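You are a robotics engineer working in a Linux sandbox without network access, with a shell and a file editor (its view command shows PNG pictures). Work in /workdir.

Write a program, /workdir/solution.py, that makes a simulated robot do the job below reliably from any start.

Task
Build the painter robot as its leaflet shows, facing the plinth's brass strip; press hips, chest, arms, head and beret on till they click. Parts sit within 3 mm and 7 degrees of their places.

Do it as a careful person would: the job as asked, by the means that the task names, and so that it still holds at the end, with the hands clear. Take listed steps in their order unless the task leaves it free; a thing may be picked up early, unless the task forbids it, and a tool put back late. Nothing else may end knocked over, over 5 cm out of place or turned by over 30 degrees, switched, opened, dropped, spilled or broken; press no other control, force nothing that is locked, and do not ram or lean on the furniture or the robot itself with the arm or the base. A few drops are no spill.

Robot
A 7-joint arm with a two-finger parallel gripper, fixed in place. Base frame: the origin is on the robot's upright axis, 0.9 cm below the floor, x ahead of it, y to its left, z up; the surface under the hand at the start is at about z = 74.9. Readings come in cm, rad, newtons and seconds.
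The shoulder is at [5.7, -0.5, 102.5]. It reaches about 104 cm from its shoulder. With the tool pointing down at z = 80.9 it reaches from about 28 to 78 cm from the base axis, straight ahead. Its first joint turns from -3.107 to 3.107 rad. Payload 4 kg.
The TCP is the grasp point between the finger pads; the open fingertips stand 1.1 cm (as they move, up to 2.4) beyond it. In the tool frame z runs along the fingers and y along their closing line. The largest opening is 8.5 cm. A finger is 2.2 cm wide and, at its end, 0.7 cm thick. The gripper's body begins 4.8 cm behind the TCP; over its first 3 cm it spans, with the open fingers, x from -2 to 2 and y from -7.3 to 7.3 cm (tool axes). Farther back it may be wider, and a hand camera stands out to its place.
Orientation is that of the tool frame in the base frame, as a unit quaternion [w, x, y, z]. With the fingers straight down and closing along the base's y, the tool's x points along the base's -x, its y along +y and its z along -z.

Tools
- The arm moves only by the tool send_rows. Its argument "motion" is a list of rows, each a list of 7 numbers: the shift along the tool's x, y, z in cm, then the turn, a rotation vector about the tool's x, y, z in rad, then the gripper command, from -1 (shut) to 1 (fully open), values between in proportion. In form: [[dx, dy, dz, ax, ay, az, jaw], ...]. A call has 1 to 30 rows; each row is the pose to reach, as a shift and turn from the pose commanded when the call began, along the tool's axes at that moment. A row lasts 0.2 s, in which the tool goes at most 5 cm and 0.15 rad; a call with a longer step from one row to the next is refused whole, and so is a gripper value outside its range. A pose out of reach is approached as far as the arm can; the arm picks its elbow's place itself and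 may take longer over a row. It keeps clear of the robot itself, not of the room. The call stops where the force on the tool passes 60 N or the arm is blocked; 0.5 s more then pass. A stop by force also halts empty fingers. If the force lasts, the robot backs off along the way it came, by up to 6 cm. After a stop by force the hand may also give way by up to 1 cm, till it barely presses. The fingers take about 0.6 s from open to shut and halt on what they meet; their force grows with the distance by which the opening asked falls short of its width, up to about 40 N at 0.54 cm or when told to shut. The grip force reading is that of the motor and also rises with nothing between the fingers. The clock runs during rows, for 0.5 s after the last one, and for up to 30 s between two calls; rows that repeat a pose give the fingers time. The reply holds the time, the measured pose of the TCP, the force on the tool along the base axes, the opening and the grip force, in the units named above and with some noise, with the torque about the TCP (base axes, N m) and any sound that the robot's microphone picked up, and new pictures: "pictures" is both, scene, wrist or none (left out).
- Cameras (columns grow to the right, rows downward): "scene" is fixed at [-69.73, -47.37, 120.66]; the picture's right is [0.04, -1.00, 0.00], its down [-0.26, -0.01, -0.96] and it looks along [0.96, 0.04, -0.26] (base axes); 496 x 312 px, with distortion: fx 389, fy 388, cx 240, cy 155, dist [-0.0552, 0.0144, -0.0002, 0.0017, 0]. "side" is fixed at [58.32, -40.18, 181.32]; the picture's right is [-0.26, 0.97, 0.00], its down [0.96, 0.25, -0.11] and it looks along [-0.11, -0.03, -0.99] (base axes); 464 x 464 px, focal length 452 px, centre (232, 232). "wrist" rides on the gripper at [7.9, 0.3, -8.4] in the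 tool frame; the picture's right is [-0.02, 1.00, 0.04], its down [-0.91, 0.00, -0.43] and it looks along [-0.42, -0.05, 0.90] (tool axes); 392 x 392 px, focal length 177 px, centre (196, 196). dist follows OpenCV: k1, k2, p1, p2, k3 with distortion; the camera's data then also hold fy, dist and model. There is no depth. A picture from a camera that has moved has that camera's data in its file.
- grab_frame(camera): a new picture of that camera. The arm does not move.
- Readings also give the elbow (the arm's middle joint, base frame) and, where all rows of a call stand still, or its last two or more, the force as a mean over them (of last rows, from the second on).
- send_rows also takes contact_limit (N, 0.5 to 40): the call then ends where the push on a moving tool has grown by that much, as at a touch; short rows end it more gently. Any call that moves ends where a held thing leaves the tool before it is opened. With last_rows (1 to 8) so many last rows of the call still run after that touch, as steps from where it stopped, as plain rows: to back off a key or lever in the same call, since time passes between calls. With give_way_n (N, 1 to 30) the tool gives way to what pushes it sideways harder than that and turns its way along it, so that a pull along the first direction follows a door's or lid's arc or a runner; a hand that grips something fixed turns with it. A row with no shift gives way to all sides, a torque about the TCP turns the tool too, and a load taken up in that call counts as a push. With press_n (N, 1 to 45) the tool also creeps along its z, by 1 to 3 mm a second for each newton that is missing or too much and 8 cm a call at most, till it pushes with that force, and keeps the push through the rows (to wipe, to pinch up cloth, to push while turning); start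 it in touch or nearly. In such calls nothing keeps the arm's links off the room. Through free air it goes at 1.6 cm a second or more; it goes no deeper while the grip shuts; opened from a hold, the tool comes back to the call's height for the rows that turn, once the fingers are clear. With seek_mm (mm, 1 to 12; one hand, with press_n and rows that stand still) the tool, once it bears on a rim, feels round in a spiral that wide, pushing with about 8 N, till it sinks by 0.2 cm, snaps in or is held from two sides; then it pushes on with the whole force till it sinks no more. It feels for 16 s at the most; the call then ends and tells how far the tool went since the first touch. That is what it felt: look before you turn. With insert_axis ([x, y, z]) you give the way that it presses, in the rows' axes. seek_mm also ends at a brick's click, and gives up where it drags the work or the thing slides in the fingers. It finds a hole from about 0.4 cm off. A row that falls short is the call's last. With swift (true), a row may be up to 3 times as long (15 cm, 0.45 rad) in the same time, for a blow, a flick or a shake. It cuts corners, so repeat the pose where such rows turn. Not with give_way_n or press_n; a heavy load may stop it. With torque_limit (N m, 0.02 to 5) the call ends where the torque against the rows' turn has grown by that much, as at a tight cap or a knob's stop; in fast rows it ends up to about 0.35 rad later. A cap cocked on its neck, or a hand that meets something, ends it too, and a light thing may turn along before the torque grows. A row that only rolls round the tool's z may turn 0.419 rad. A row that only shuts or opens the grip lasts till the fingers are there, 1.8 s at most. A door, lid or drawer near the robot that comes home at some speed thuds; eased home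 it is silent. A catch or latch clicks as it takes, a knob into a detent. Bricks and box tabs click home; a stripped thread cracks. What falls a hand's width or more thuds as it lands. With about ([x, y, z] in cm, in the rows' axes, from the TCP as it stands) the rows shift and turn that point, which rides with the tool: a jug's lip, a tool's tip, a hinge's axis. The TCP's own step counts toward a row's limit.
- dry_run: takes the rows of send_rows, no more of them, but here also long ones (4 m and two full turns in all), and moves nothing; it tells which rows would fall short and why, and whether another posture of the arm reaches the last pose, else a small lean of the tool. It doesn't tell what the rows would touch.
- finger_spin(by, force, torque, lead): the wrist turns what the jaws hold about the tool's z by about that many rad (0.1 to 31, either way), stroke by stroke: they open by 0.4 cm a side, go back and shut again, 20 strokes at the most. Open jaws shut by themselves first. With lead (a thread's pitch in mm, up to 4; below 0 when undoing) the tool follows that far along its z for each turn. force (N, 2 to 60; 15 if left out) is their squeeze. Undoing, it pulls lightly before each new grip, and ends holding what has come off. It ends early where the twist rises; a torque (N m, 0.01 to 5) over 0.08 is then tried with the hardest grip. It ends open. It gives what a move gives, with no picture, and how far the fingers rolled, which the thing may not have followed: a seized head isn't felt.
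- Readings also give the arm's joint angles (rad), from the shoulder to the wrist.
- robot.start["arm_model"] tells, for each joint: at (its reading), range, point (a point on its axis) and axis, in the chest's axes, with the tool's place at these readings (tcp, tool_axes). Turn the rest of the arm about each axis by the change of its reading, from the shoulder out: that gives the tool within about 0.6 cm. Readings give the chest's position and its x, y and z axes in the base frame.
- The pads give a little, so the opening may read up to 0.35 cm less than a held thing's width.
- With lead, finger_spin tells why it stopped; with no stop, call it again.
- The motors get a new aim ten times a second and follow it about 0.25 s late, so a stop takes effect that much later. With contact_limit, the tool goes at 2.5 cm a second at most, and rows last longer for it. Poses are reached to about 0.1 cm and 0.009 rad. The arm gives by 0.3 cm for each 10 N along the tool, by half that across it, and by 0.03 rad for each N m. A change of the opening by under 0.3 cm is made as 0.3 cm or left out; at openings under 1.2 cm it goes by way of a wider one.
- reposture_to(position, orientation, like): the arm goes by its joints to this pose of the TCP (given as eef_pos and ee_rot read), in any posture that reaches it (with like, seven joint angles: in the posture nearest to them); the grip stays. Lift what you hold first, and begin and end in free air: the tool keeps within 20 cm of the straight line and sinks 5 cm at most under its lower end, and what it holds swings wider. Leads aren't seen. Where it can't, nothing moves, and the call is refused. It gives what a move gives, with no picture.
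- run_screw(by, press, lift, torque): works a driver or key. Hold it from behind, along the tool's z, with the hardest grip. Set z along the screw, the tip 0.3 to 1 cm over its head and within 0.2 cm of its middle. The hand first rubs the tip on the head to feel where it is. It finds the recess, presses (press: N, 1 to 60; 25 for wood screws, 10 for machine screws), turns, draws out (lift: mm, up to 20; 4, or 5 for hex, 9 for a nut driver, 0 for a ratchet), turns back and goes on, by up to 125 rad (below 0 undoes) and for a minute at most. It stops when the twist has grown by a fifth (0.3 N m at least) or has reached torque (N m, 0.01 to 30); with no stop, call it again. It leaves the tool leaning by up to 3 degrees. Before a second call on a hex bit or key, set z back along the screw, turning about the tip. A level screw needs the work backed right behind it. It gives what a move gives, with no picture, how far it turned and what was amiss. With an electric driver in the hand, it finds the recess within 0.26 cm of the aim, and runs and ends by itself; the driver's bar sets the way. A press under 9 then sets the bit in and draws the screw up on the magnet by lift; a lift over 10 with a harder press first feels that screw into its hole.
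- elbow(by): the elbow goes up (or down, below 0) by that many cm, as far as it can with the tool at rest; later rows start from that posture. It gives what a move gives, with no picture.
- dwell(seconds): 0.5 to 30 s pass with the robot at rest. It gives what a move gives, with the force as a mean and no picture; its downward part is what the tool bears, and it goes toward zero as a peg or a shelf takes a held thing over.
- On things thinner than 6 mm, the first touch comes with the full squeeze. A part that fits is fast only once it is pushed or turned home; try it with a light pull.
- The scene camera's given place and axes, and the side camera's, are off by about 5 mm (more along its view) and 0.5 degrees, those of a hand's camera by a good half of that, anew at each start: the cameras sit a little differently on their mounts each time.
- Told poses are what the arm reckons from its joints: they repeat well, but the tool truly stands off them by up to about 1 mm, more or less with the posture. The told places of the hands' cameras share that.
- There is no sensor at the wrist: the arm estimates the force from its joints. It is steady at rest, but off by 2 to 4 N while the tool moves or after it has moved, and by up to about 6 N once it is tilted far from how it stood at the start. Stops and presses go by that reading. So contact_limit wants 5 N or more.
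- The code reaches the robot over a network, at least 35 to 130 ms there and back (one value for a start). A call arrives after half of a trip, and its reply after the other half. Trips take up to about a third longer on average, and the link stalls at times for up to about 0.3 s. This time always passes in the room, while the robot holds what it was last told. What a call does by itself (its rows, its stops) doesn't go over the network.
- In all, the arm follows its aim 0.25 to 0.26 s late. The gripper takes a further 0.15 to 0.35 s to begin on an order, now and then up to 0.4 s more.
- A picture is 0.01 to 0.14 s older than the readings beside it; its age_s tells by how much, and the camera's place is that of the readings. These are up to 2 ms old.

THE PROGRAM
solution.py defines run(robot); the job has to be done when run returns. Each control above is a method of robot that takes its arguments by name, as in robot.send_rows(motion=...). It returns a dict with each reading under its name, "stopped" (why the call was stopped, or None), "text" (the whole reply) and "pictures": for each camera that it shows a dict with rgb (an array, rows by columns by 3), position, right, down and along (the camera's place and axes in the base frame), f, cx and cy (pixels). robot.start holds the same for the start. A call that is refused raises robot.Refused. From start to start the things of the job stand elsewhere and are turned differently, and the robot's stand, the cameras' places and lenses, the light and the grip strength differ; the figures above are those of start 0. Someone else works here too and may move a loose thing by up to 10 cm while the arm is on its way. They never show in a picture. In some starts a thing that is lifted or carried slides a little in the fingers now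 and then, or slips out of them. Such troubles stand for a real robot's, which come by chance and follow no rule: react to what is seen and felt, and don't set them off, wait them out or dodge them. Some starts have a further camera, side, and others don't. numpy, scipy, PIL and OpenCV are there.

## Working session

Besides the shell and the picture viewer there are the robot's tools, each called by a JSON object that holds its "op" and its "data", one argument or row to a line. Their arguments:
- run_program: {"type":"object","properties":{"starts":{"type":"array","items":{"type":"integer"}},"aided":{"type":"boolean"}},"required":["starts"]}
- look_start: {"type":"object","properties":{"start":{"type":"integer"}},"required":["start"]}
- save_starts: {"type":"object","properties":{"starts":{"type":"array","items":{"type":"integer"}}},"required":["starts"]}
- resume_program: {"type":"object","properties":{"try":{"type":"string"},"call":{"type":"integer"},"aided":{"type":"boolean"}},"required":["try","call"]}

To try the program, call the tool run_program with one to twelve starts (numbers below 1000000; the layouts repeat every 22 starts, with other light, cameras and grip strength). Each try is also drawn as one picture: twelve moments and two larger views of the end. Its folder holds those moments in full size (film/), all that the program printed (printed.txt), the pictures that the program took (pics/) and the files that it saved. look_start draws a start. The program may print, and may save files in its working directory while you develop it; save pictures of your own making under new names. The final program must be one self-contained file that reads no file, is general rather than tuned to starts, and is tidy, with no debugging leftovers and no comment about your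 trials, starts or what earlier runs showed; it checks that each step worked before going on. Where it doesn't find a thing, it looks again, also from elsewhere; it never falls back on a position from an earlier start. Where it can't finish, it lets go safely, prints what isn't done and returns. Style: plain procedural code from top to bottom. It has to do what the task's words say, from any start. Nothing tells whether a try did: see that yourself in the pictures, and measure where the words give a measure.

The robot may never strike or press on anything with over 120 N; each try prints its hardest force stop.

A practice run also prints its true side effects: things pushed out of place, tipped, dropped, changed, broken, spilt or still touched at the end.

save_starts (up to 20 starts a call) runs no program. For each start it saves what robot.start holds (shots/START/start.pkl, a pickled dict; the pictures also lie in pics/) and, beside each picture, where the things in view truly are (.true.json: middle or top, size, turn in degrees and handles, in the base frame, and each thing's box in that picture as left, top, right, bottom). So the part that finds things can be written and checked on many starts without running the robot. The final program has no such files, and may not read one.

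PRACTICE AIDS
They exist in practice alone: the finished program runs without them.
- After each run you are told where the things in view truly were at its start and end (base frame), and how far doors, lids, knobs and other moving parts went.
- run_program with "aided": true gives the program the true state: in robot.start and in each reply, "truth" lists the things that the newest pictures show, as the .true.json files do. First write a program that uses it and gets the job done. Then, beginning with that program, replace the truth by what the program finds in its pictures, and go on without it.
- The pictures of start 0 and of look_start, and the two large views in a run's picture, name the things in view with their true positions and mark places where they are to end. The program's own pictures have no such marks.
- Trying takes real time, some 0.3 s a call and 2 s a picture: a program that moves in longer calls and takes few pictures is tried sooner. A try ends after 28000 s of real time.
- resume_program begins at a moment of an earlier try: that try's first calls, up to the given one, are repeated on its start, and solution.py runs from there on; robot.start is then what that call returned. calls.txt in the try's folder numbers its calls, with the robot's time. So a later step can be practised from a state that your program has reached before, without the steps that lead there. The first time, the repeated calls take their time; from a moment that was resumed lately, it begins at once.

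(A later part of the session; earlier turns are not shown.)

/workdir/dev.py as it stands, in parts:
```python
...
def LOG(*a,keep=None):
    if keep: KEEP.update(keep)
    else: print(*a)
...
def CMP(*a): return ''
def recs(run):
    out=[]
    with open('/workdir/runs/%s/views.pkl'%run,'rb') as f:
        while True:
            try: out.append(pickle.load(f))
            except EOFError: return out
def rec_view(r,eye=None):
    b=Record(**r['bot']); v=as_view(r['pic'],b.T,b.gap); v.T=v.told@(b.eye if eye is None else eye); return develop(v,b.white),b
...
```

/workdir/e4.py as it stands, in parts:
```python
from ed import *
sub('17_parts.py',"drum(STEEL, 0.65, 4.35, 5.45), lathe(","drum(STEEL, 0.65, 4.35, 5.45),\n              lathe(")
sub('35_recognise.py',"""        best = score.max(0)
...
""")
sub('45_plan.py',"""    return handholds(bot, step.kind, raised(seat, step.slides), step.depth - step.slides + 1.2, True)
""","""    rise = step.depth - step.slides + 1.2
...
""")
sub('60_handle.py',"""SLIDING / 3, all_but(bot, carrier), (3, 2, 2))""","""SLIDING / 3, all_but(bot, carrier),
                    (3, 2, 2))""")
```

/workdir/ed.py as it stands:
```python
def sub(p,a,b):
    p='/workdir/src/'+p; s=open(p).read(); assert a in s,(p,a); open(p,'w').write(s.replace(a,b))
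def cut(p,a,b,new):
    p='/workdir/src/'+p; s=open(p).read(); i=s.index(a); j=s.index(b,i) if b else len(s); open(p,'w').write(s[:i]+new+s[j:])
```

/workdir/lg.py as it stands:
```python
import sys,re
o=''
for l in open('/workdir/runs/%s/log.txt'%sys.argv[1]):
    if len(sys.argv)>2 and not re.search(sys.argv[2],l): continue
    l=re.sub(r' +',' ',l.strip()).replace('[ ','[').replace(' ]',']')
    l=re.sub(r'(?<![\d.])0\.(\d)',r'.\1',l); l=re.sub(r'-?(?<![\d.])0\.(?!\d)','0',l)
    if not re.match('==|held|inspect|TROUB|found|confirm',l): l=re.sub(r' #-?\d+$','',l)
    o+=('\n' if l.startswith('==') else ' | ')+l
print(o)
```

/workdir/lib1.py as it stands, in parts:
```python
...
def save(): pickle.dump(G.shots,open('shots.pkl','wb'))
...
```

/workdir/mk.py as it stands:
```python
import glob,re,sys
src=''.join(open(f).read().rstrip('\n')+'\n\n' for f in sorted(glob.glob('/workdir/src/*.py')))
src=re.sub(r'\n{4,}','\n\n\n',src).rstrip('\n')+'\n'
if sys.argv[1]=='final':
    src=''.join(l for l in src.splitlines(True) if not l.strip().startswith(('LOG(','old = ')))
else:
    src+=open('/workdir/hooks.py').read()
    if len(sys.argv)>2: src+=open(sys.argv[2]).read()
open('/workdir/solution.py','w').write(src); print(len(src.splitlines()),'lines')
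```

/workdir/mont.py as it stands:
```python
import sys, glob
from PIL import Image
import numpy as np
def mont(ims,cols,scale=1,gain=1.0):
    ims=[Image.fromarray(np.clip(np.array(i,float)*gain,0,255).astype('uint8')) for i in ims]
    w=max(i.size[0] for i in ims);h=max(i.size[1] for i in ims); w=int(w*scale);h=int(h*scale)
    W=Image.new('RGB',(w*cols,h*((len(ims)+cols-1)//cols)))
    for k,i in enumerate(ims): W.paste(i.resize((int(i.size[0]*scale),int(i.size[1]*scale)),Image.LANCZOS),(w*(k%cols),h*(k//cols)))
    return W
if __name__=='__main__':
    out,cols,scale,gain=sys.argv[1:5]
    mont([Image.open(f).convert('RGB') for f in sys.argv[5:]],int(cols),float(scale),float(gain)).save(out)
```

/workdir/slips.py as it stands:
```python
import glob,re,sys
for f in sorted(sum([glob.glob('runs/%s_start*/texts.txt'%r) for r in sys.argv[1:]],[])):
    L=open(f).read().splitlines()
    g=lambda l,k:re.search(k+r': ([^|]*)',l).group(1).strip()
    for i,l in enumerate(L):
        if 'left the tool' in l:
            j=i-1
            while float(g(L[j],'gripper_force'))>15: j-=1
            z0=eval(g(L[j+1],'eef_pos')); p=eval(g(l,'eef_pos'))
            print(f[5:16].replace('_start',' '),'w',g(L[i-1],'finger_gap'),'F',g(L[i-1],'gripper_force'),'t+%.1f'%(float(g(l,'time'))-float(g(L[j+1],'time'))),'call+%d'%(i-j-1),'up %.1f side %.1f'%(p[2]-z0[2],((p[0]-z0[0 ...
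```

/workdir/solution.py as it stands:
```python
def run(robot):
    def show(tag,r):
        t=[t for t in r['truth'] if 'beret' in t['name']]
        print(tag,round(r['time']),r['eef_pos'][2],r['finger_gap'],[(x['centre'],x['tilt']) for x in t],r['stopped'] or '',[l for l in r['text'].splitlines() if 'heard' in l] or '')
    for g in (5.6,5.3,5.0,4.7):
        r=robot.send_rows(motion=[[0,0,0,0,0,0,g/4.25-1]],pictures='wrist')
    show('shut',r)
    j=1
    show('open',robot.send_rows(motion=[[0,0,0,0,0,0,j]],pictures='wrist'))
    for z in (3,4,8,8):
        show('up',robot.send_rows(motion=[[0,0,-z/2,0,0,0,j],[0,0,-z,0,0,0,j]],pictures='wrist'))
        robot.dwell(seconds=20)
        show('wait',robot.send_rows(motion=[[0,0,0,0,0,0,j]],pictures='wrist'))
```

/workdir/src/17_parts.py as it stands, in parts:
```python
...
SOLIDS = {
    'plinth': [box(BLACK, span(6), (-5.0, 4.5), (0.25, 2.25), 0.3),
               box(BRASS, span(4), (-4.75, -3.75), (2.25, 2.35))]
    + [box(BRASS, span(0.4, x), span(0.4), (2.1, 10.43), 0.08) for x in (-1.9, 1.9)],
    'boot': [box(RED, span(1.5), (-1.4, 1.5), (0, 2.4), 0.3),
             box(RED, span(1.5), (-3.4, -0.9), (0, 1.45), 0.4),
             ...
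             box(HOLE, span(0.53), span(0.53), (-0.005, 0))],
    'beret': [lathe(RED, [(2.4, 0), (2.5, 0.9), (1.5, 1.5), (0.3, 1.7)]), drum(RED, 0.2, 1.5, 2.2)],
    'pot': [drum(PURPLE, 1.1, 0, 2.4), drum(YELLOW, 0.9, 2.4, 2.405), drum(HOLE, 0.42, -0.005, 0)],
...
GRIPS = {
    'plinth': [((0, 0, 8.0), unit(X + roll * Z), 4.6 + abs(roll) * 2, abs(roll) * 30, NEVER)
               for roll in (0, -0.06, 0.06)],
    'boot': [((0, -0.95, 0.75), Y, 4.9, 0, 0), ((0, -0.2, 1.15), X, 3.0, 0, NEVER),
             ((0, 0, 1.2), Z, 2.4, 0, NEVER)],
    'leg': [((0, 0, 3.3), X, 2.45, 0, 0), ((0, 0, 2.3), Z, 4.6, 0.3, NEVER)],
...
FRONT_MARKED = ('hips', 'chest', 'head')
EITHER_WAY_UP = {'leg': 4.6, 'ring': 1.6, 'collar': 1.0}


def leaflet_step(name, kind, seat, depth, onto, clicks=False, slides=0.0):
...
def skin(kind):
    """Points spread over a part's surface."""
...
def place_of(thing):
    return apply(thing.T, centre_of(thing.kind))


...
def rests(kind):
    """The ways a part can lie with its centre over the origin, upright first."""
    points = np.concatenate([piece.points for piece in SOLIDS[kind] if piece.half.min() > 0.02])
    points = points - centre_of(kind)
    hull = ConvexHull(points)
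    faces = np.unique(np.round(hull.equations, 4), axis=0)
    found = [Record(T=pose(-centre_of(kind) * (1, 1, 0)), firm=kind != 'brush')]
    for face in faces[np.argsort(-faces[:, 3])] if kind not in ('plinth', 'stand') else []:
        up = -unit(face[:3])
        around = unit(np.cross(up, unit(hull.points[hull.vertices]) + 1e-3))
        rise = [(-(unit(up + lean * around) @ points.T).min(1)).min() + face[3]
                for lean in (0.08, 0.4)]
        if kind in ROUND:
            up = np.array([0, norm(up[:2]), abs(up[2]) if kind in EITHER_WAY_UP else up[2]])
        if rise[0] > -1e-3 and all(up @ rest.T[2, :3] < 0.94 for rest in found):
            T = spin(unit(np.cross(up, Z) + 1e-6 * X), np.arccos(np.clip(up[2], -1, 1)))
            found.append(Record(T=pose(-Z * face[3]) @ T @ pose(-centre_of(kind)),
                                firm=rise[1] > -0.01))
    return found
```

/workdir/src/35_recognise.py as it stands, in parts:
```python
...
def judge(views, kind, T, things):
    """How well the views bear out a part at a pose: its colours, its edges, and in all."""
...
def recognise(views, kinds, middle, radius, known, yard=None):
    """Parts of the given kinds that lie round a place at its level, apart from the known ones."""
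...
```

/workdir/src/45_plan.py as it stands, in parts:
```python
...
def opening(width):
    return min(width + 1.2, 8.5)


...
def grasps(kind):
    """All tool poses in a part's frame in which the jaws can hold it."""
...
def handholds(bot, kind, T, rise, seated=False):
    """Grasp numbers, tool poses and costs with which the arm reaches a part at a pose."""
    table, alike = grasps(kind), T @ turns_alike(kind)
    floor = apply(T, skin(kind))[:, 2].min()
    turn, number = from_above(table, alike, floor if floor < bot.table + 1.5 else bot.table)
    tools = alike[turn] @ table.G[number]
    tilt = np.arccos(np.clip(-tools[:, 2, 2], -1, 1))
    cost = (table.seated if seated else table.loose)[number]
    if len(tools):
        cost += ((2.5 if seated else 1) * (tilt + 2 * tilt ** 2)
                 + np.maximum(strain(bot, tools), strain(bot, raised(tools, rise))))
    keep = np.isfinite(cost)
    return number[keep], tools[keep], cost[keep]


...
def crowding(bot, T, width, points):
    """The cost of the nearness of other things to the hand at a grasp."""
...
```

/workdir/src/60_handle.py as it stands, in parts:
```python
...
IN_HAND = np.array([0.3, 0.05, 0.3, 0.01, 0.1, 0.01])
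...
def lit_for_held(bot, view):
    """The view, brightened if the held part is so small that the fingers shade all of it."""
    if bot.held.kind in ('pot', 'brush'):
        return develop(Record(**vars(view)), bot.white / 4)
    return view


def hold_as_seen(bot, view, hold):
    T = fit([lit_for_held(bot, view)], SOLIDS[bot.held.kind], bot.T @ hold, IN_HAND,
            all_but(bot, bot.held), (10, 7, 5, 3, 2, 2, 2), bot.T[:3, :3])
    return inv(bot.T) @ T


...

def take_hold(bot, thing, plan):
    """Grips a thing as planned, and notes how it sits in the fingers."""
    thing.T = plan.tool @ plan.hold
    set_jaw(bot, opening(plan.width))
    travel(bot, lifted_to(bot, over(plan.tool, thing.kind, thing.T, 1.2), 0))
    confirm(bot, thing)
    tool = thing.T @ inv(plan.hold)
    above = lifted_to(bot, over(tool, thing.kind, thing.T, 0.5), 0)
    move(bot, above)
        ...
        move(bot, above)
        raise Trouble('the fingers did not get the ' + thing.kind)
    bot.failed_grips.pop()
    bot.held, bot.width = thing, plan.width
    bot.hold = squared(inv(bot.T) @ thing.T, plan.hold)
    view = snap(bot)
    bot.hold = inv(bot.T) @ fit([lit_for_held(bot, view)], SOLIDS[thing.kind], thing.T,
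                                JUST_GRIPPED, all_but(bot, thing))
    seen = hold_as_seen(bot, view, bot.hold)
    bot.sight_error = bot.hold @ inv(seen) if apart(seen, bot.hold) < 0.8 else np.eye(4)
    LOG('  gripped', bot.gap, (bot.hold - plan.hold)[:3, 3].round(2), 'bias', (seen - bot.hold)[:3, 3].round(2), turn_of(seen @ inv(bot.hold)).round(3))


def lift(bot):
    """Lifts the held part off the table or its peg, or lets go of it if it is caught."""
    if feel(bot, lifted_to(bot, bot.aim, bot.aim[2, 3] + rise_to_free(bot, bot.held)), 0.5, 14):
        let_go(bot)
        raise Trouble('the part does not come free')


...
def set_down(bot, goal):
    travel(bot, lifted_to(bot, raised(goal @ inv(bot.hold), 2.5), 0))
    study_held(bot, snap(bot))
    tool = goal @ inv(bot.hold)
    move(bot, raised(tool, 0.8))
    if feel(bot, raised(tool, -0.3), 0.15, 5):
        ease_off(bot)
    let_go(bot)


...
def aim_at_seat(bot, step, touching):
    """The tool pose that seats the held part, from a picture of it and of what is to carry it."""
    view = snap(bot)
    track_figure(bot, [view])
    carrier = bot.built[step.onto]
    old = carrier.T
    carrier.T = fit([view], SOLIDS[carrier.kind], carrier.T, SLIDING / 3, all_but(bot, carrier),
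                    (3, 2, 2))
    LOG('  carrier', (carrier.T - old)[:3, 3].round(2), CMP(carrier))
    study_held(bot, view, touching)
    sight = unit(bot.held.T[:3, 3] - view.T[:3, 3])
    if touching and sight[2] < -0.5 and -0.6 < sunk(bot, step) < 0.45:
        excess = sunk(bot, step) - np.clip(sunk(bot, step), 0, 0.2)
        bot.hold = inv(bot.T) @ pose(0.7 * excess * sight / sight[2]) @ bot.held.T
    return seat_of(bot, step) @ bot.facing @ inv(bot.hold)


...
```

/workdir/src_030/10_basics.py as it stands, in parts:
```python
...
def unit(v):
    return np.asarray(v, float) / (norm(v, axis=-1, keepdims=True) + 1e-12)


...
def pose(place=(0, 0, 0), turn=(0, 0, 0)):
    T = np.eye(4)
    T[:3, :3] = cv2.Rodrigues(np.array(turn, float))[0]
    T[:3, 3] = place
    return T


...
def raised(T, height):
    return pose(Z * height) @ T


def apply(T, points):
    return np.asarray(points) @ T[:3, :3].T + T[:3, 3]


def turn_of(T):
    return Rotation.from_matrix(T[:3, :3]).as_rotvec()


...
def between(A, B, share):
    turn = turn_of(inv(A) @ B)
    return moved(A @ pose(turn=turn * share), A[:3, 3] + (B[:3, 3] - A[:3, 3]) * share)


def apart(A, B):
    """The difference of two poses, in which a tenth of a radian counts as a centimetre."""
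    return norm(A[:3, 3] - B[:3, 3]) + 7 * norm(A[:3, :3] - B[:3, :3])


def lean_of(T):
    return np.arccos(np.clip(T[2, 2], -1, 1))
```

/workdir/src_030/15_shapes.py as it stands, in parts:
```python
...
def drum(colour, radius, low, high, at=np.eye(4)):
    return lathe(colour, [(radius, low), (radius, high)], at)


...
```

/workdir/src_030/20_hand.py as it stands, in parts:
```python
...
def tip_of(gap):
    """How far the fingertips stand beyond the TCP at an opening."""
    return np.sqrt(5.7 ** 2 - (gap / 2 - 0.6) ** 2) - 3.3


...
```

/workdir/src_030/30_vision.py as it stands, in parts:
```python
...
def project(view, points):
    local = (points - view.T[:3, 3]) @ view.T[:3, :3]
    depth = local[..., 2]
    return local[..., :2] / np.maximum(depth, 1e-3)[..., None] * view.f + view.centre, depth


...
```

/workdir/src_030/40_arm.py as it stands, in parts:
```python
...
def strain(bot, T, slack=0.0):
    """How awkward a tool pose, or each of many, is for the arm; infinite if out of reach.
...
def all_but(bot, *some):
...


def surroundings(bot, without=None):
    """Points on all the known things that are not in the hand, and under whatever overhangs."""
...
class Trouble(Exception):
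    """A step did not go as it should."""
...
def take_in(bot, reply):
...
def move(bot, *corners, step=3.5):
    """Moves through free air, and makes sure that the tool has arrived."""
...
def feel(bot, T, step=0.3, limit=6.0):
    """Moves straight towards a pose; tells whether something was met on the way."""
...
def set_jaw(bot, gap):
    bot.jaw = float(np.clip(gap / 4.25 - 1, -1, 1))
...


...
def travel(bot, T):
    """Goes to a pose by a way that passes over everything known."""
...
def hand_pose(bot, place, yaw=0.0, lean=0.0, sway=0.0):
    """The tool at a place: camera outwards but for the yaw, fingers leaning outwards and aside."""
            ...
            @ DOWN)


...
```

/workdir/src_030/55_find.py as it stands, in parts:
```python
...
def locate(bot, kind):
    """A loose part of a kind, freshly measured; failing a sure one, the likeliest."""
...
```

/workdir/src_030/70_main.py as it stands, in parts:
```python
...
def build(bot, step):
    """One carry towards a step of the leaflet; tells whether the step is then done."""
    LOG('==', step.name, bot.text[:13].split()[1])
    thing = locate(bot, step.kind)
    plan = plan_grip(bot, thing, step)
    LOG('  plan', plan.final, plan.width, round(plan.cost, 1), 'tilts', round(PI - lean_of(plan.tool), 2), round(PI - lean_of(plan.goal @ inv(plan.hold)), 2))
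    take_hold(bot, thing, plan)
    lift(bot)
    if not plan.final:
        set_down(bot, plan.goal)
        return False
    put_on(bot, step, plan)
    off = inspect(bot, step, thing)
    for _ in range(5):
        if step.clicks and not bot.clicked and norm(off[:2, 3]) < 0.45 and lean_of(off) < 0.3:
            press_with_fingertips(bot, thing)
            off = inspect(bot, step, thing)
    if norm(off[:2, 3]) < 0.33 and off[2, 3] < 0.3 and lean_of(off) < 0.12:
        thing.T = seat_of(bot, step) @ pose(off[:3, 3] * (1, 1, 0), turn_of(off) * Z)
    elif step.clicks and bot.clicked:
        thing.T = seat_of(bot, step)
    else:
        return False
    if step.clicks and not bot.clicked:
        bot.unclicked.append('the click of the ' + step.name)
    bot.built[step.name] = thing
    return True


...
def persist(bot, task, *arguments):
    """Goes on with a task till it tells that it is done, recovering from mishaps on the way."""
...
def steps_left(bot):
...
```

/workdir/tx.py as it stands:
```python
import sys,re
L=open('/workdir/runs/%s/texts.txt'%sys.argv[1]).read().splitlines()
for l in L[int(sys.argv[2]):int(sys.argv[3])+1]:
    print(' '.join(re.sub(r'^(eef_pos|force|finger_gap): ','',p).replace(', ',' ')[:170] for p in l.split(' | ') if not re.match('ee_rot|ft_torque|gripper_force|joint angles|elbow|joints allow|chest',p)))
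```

```bash
cd /workdir && export OMP_NUM_THREADS=1 && python - <<'E'
from ed import *
sub('17_parts.py',"""(0.3, 1.7)]), drum(RED, 0.2, 1.5, 2.2)],""","""(0.3, 1.7)]), drum(RED, 0.2, 1.5, 2.2),
              drum(HOLE, 0.5, -0.005, 0)],""")
sub('17_parts.py',"""                                firm=rise[1] > -0.01))
    return found""","""                                firm=rise[1] > -0.01))
    if kind == 'beret':
        found.append(Record(T=FLAT_ON_CROWN, firm=False))
    return found""")
sub('17_parts.py',"""'ring': 1.6, 'collar': 1.0}
""","""'ring': 1.6, 'collar': 1.0}
FLAT_ON_CROWN = pose(0.4 * Z, PI * X)
""")
sub('45_plan.py',"floor if floor < bot.table + 1.5 else bot.table","floor if -0.1 < floor - bot.table < 1.5 else bot.table")
cut('60_handle.py','def hold_as_seen','def take_hold','''def measure_held(bot, view, T):
    views, others = [lit_for_held(bot, view)], all_but(bot, bot.held)
    T = fit(views, SOLIDS[bot.held.kind], T, IN_HAND, others, (10, 7, 5, 3, 2, 2, 2), bot.T[:3, :3])
    return judge(views, bot.held.kind, T, others)


def study_held(bot, view, touching=False):
    """Sees how the part has slid in the fingers since it was gripped; tells if it shows there.

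    A change that hardly shows across the picture counts for little, unless the part was pushed.
    """
    old = bot.hold
    expected = bot.T @ inv(bot.sight_error) @ bot.hold
    offers = [measure_held(bot, view, raised(expected, -drop)) for drop in (0, 0.5, 1)]
    best = max(offers, key=lambda offer: offer.quality + 0.15 * (offer is offers[0]))
    seen = bot.sight_error @ inv(bot.T) @ best.T
    before, after = (apply(hold, skin(bot.held.kind)) - bot.camera for hold in (bot.hold, seen))
    across = norm(np.cross(unit(before), after), axis=1).mean()
    bot.hold = between(bot.hold, seen, 1 if touching else np.clip((across / 0.15) ** 2, 0.25, 1))
    bot.held.T = bot.T @ bot.hold
    LOG('  held', (bot.hold - old)[:3, 3].round(2), turn_of(bot.hold @ inv(old)).round(3), best.quality.round(2), CMP(bot.held), 'SLID' * (best is not offers[0]))
    return best.quality > 0.07


''')
sub('60_handle.py',"    seen = hold_as_seen(bot, view, bot.hold)\n","    seen = inv(bot.T) @ measure_held(bot, view, bot.T @ bot.hold).T\n")
sub('60_handle.py',"""    study_held(bot, view, touching)
""","""    if not study_held(bot, view, touching) and not touching:
        raise Trouble('the %s does not sit right in the fingers' % step.name)
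""")
sub('60_handle.py',"""    move(bot, raised(tool, 0.8))
    if feel""","""    if feel(bot, raised(tool, 0.8), 0.4) and apart(bot.T, raised(tool, 0.8)) > 0.3:
        bot.bare = bot.bare[norm(bot.bare[:, :2] - goal[:2, 3], axis=1) > 7]
        raise Trouble('something is in the way on the table')
    if feel""")
sub('60_handle.py',"""def lift(bot):""",'''def prise_up(bot, thing):
    """Pinches a part that lies too flat to be gripped, little by little, so that it tips up."""
    points, width = surroundings(bot, thing), GRIPS[thing.kind][0][2]
    place = np.r_[thing.T[:2, 3], bot.table + tip_of(width) + 0.15]
    tool = min((hand_pose(bot, place, yaw) for yaw in np.arange(24) * PI / 12),
               key=lambda T: strain(bot, raised(T, 5)) + crowding(bot, T, width, points))
    set_jaw(bot, opening(width))
    travel(bot, raised(tool, 5))
    feel(bot, tool)
    for gap in width + np.array([0.7, 0.4, 0.1, -0.2, 2]):
        set_jaw(bot, gap)
    move(bot, raised(tool, 5))


def lift(bot):''')
sub('70_main.py',"""    thing = locate(bot, step.kind)
""","""    thing = locate(bot, step.kind)
    if step.kind == 'beret' and apply(thing.T, skin('beret'))[:, 2].min() < bot.table - 0.35:
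        prise_up(bot, thing)
        return False
""")
E
python - <<'E'
from dev import *
R=recs('030_start113')
for ids,P in (((165,166,167),(62.6,-11)),((184,185,186),(49.3,28.9)),((162,163,164),(62.6,-11)),((154,155,156),(77,3)),((194,195,196),(29,20))):
    vs=[rec_view(R[i])[0] for i in ids]; b=rec_view(R[ids[0]])[1]
    known=[t for t in b.things if t.kind!='beret']
    for t in recognise(vs,['beret'],np.r_[P,b.table],19,known): print(round(t.quality,2),round(t.colours,2),round(lean_of(t.T),2),t.T[:3,3]-Z*b.table)
print(len(grasps('beret').G),np.isfinite(grasps('beret').seated).sum())
# collar close-ups
from PIL import Image
row=[]
for run in ('030_start113','030_start117','030_start131'):
    R=recs(run)
    i=[i for i,r in enumerate(R) if r['bot'].get('held') and r['bot']['held'].kind=='collar'][0]
    P=place_of(R[i]['bot']['held'])
    for j in (i-3,i-1):
        v,b=rec_view(R[j]); W=35; px=project(v,P[None])[0][0].round().astype(int)
        a=np.pad(v.rgb,((W,W),(W,W),(0,0)))[px[1]:px[1]+2*W,px[0]:px[0]+2*W]; row.append(cv2.resize(a,(200,200),interpolation=cv2.INTER_CUBIC))
Image.fromarray(np.hstack(row)).save('pics/m.png')
E
```

```text
0.65 0.92 3.14 [ 62.55 -11.02   0.43]
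0.44 0.84 3.14 [49.14 29.03  0.36]
0.64 0.87 3.14 [ 62.52 -11.06   0.4 ]
0.91 0.98 0.0 [77.36  3.    0.03]
0.86 0.98 0.0 [28.31 20.36 -0.03]
1152 488
```

View /workdir/pics/m.png

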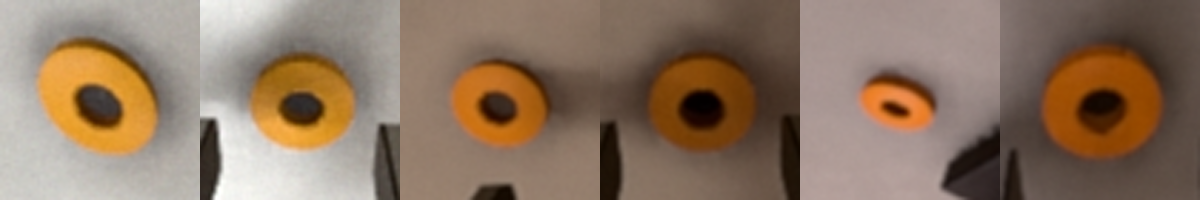

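```bash
cd /workdir && export OMP_NUM_THREADS=1 && cat > mkres.py <<'E'
# python mkres.py RUN VIEW [n steps] -> solution.py that goes on from that view's bot state
from dev import *
import base64,zlib,os
r=recs(sys.argv[1])[int(sys.argv[2])]; n=int(sys.argv[3]) if len(sys.argv)>3 else 1
b=dict(r['bot']); blob=base64.b64encode(zlib.compress(pickle.dumps(b)))
open('x3.py','w').write('''
import base64,zlib
def _run(robot):
    bot=Record(robot=robot,**pickle.loads(zlib.decompress(base64.b64decode(%r))))
    take_in(bot,robot.start); bot.aim=bot.T
    for step in steps_left(bot)[:%d]: persist(bot,build,step)
    print('left',[s.name for s in steps_left(bot)])
'''%(blob,n))
os.system('python mk.py dev x3.py'); print('call',r['call']-1)
E
python mkres.py 030_start113 167; grep -n "^ *56[5-7]" runs/030_start113/calls.txt | cut -c1-120; python - <<'E'
from dev import *
R=recs('030_start113'); print(R[186]['call']-1)
E
```

```text
2163 lines
call 567
565:565 1054.1 s send_rows
566:566 1057.9 s send_rows
567:567 1058.7 s send_rows
639
```

{"op": "resume_program", "data": {
  "try": "030_start113",
  "call": 567,
  "aided": true
}}

```text
start 113: the program ran to its end; ended at 1138 s after 51 calls; force stops 0; side effects: none; picture: runs/036_start113/film.png
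truly, at the start (base frame, cm): maquette plinth middle [60.5, 12.2, 78.6], turned -21.0 degrees; robot boot middle [64.7, 0.2, 74.6], turned -129.0 degrees; robot leg middle [46.7, 20.1, 75.7], turned -46.0 degrees; robot boot middle [75.1, 5.4, 74.6], turned 79.0 degrees; robot leg middle [52.4, -5.0, 75.7], turned 17.0 degrees; ribbed waist ring middle [26.4, 31.1, 74.2], turned 69.0 degrees; robot collar middle [62.2, -6.2, 73.9], turned -137.0 degrees; tiny paint pot middle [47.2, 40.2, 74.6], turned 60.0 degrees; tiny paintbrush middle [39.3, 21.2, 77.6], turned -111.0 degrees; robot hip block middle [55.5, 42.4, 75.2], turned -11.0 degrees; robot chest middle [66.6, 22.9, 75.5], turned 129.0 degrees; robot arm with a fist middle [47.9, 1.3, 74.4], turned -13.0 degrees; robot arm with a flat hand middle [70.2, -9.6, 74.4], turned 109.0 degrees; robot head middle [76.2, 15.7, 75.8], turned 110.0 degrees; robot beret middle [84.4, -2.0, 74.5], turned 44.0 degrees; brush stand middle [39.3, 21.2, 74.4], turned 131.0 degrees
truly, at the end (base frame, cm): maquette plinth middle [60.5, 12.2, 78.6], turned -21.0 degrees; robot boot middle [62.1, 10.9, 76.8], turned -18.0 degrees; robot leg middle [58.8, 13.2, 80.3], turned -99.0 degrees; robot boot middle [58.5, 12.2, 76.8], turned -20.0 degrees; robot leg middle [62.4, 11.8, 80.3], turned 1.0 degrees; ribbed waist ring middle [60.6, 12.4, 85.8], turned -56.0 degrees; robot collar middle [60.5, 12.5, 92.3], turned -167.0 degrees; tiny paint pot middle [47.2, 40.2, 74.6], turned 60.0 degrees; tiny paintbrush middle [39.3, 21.2, 77.6], turned -111.0 degrees; robot hip block middle [60.6, 12.5, 85.2], turned -21.0 degrees; robot chest middle [60.6, 12.5, 90.3], turned -22.0 degrees; robot arm with a fist middle [55.6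, 11.5, 90.8], turned -21.0 degrees; robot arm with a flat hand middle [63.5, 8.1, 90.8], turned -22.0 degrees; robot head middle [60.6, 12.5, 95.3], turned -22.0 degrees; robot beret middle [60.7, 12.5, 98.0], turned 25.0 degrees; leaflet middle [83.0, 31.2, 86.7], turned -54.0 degrees
left ['brush', 'paint pot']
```

```bash
cd /workdir && python lg.py $(ls runs | tail -1) | cut -c1-800
```

```text
== beret 1058.7 #-1 | round [63. -11. 74.] [] [] | found beret q.67 E(.03 -.10 .00 y0 t-0) .93 3.14 .42 #2
== beret 1082.4 #2 | round [63. -11. 73.] [] [] | found beret q.90 E(.02 -.05 .11 y0 t0) .99 .0 .02 #5 | plan True 4.9 2.8 tilts .0 .0 | confirm [.04 0 0] .99 .91 #6 | gripped 4.92 [.03 0 .01] bias [.07 0 -.1] [-.002 .002 -.001] | figure [-.07 .01] .005 | Q .54 3.1 | carrier [.08 -.03 0] head q.63 E(.03 -.10 .00 y-0 t0) | held [-.02 0 .02] [0 -.002 0] .81 beret q.90 E(.07 -.05 .12 y0 t0) #8 | touch True .53 [.01 .06] [-.4 0 2.3] | down True .06 [-.7 .1 1.8] | heard: snap | press 49 [.07 -.01 -.24] [-5.1 -.5 28.5] True | figure [.06 .01] -.009 | Q .55 7.9 | inspect [-.03 .02 -.01] [-.012 .011 -.011] .97 beret q.89 E(-.00 -.05 .11 y0 t-0) #10 | end real 113 cpu 3 calls 52 [[.06, .004], [.098, .007]]
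```

```bash
cd /workdir && python tx.py 036_start113 6 16 | cut -c1-150; python mkres.py 030_start113 186
```

```text
6 time: 1067.6 [58.43 -4.46 81.91] [-0.3 -0.7 -0.3] mean force: [-0.21 -0.69 -0.26] 8.48
7 time: 1069.0 [58.42 -4.46 81.89] [0.0 -0.6 -0.2] mean force: [-0.24 -0.7 -0.27] 6.08
8 time: 1071.0 [62.5 -10.99 80.7] [-0.8 1.1 1.5] 6.08
9 time: 1075.0 [62.57 -11.01 75.72] [-1.1 0.4 2.6] 6.08
10 time: 1076.1 [62.57 -11.0 75.75] [-1.1 0.3 1.5] mean force: [-1.08 0.29 2.01] 5.6
11 time: 1077.4 [62.57 -11.0 75.74] [-1.1 0.3 1.5] mean force: [-1.06 0.21 1.52] 5.28
12 time: 1078.6 [62.57 -11.0 75.76] [-0.8 0.1 -0.1] mean force: [-1.07 0.02 1.42] 5.0
13 time: 1079.9 [62.57 -11.0 75.77] [-0.7 0.2 -0.1] mean force: [-0.8 0.14 -0.11] 4.92
14 time: 1081.0 [62.57 -11.0 75.77] [-0.8 0.2 -0.4] mean force: [-0.78 0.16 -0.23] 6.92
15 time: 1082.4 [62.58 -11.03 80.8] [-1.6 0.1 -1.0] 6.92
16 time: 1084.4 [52.34 -6.46 81.93] [1.7 0.7 0.0] 6.92
2163 lines
call 639
```

{"op": "resume_program", "data": {
  "try": "030_start113",
  "call": 639,
  "aided": true
}}

```text
start 113: the program ran to its end; ended at 1400 s after 129 calls; force stops 0; side effects: none; picture: runs/037_start113/film.png
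truly, at the start (base frame, cm): maquette plinth middle [60.5, 12.2, 78.6], turned -21.0 degrees; robot boot middle [64.7, 0.2, 74.6], turned -129.0 degrees; robot leg middle [46.7, 20.1, 75.7], turned -46.0 degrees; robot boot middle [75.1, 5.4, 74.6], turned 79.0 degrees; robot leg middle [52.4, -5.0, 75.7], turned 17.0 degrees; ribbed waist ring middle [26.4, 31.1, 74.2], turned 69.0 degrees; robot collar middle [62.2, -6.2, 73.9], turned -137.0 degrees; tiny paint pot middle [47.2, 40.2, 74.6], turned 60.0 degrees; tiny paintbrush middle [39.3, 21.2, 77.6], turned -111.0 degrees; robot hip block middle [55.5, 42.4, 75.2], turned -11.0 degrees; robot chest middle [66.6, 22.9, 75.5], turned 129.0 degrees; robot arm with a fist middle [47.9, 1.3, 74.4], turned -13.0 degrees; robot arm with a flat hand middle [70.2, -9.6, 74.4], turned 109.0 degrees; robot head middle [76.2, 15.7, 75.8], turned 110.0 degrees; robot beret middle [84.4, -2.0, 74.5], turned 44.0 degrees; brush stand middle [39.3, 21.2, 74.4], turned 131.0 degrees
truly, at the end (base frame, cm): maquette plinth middle [60.5, 12.2, 78.6], turned -21.0 degrees; robot boot middle [62.1, 10.9, 76.8], turned -18.0 degrees; robot leg middle [58.8, 13.2, 80.3], turned -99.0 degrees; robot boot middle [58.5, 12.2, 76.8], turned -20.0 degrees; robot leg middle [62.4, 11.8, 80.3], turned 1.0 degrees; ribbed waist ring middle [60.6, 12.4, 85.8], turned -56.0 degrees; robot collar middle [60.5, 12.5, 92.3], turned -167.0 degrees; tiny paint pot middle [47.2, 40.2, 74.6], turned 60.0 degrees; tiny paintbrush middle [37.5, 19.8, 78.4], turned -138.0 degrees; robot hip block middle [60.6, 12.5, 85.2], turned -21.0 degrees; robot chest middle [60.6, 12.5, 90.3], turned -22.0 degrees; robot arm with a fist middle [55.6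, 11.5, 90.8], turned -21.0 degrees; robot arm with a flat hand middle [63.5, 8.1, 90.8], turned -22.0 degrees; robot head middle [60.6, 12.5, 95.2], turned -22.0 degrees; robot beret middle [60.6, 12.5, 97.9], turned -2.0 degrees; leaflet middle [83.0, 31.2, 86.7], turned -54.0 degrees
left ['brush', 'paint pot']
```

```bash
cd /workdir && python lg.py $(ls runs | tail -1) | cut -c1-500; tail -2 runs/035_start113/calls.txt
```

```text
== beret 1175.7 #-1 | round [49. 29. 76.] [] [] | found beret q.45 E(.14 .05 .14 y0 t-0) .87 3.14 .36 #2
== beret 1199.3 #2 | round [49. 29. 73.] [] [] | round [29. 30. 74.] [] [] | found beret q.58 E(-.01 .12 -.03 y0 t-0) .9 3.14 .39 #8
== beret 1239.1 #8 | round [29. 30. 73.] [] [] | found beret q.38 E(.06 .12 .14 y0 t-0) .86 3.14 .35 #11
== beret 1265.0 #11 | round [29. 30. 73.] [] [] | found beret q.73 E(.02 .06 -.03 y0 t-6) .98 2.65 1.96 #14 | plan False 4.9 30.0 tilts .15 .15 | confirm [.01 0 0] .99 .87 #15 | gripped 5.0 [.03 -.03 .01] bias [-.07 0 -.02] [0 .125 0] | held [-.04 0 0] [.001 .037 0] .79 beret q.73 E(.05 -.01 -.04 y0 t-4) #17
== beret 1302.5 #17 | round [49. 29. 75.] [] [] | found beret q.73 E(-.04 .10 -.01 y0 t-6) .98 2.65 1.97 #20 | plan False 4.9 25.9 tilts .55 .63 | confirm [0 -.05 0] .99 .87 #21 | gripped 4.96 [.01 0 .03] bias [-.03 0 -.07] [.001 .081 -.001] | held [-.04 .01 0] [0 .032 0] .64 beret q.73 E(.07 .01 .04 y0 t-4) #23
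== beret 1342.0 #23 | round [49. 29. 76.] [] [] | found beret q.79 E(-.08 .07 -.02 y0 t-1) .95 1.56 2.38 #26 | plan True 4.9 8.8 tilts .69 .87 | confirm [.08 -.09 0] .97 .87 #27 | gripped 4.92 [0 -.02 .07] bias [-.05 0 .05] [0 .011 -.001] | figure [-.01 -.04] -.014 | Q .5 1.4 | carrier [-.03 .04 0] head q.63 E(-.02 -.11 .20 y-2 t0) | held [-.02 0 -.05] [0 -.029 0] .79 beret q.79 E(.09 -.04 .13 y0 t-2) #29 | touch False .66 [.05 -.01] [.6 .1 4.1] | down True .08 [1.4 0 1.9] | heard: snap | press 
588 1163.5 s dwell
589 1164.3 s send_rows
```

```bash
cd /workdir && python slips.py 020 023 025 026 030; python tx.py 037_start113 9 15 | cut -c1-150; cat runs/0{25,26,30}_*/log.txt | grep -c gripped
```

```text
020 50 w 0.99 F 50.5 t+5.1 call+3 up 5.1 side 3.2
020 55 w 1.0 F 37.0 t+2.2 call+2 up 2.5 side 0.0
020 60 w 1.61 F 43.8 t+5.2 call+3 up 12.9 side 12.3
020 63 w 7.0 F 0.1 t+0.0 call+0 up 0.0 side 0.0
020 63 w 1.0 F 47.2 t+4.8 call+3 up 11.7 side 6.5
020 63 w 1.0 F 47.3 t+4.8 call+3 up 16.3 side 3.6
023 48 w 4.19 F 38.4 t+4.7 call+3 up 8.1 side 7.7
023 48 w 3.53 F 37.8 t+5.9 call+3 up 23.5 side 11.9
023 53 w 0.99 F 43.1 t+5.7 call+3 up 24.2 side 9.0
023 59 w 2.48 F 42.2 t+7.0 call+3 up 26.5 side 13.8
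023 62 w 3.24 F 37.6 t+6.0 call+3 up 16.6 side 15.1
023 62 w 0.99 F 37.5 t+2.7 call+2 up 3.0 side 0.0
025 49 w 4.0 F 47.6 t+7.4 call+3 up 21.5 side 18.1
025 53 w 2.99 F 43.0 t+8.1 call+3 up 3.6 side 9.2
025 53 w 4.92 F 43.0 t+2.5 call+2 up 3.1 side 0.0
025 53 w 3.61 F 43.2 t+7.1 call+3 up 22.5 side 28.8
025 53 w 4.97 F 42.7 t+4.9 call+3 up 13.2 side 13.6
025 59 w 0.99 F 41.7 t+6.2 call+3 up 15.4 side 11.0
026 10 w 2.45 F 46.9 t+4.2 call+3 up 5.8 side 6.3
026 10 w 7.0 F 46.4 t+6.2 call+3 up 11.9 side 19.4
026 94 w 2.41 F 44.8 t+6.0 call+3 up 14.8 side 3.5
030 11 w 4.86 F 41.9 t+5.1 call+3 up 4.7 side 15.1
030 11 w 5.0 F 38.6 t+4.7 call+3 up 13.5 side 10.3
030 11 w 4.96 F 38.5 t+5.4 call+3 up 24.9 side 10.0
030 11 w 0.99 F 47.8 t+11.0 call+4 up 4.3 side 41.8
030 11 w 4.93 F 47.4 t+8.4 call+3 up 14.3 side 12.1
9 time: 1191.9 [49.21 29.13 75.66] [-0.2 1.0 2.5] 6.16
10 time: 1193.1 [49.21 29.12 75.66] [-0.3 0.8 2.5] mean force: [-0.29 0.77 2.61] 5.68
11 time: 1194.3 [49.22 29.12 75.7] [-1.2 1.6 2.3] mean force: [-0.71 1.13 2.55] 5.28
12 time: 1195.6 [49.22 29.13 75.7] [-1.2 1.7 2.5] mean force: [-1.1 1.55 2.36] 5.0
13 time: 1196.8 [49.22 29.13 75.7] [-1.0 1.5 2.3] mean force: [-1.09 1.58 2.38] 4.72
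14 time: 1198.0 [49.22 29.13 75.7] [-1.0 1.5 2.6] mean force: [-1.11 1.56 2.39] 6.92
15 time: 1199.3 [49.22 29.08 80.72] [-0.6 -0.3 -1.1] 6.92
545
```

```bash
cd /workdir && rm -rf src_038 && cp -r src src_038 && python mk.py dev
```

```text
2156 lines
```

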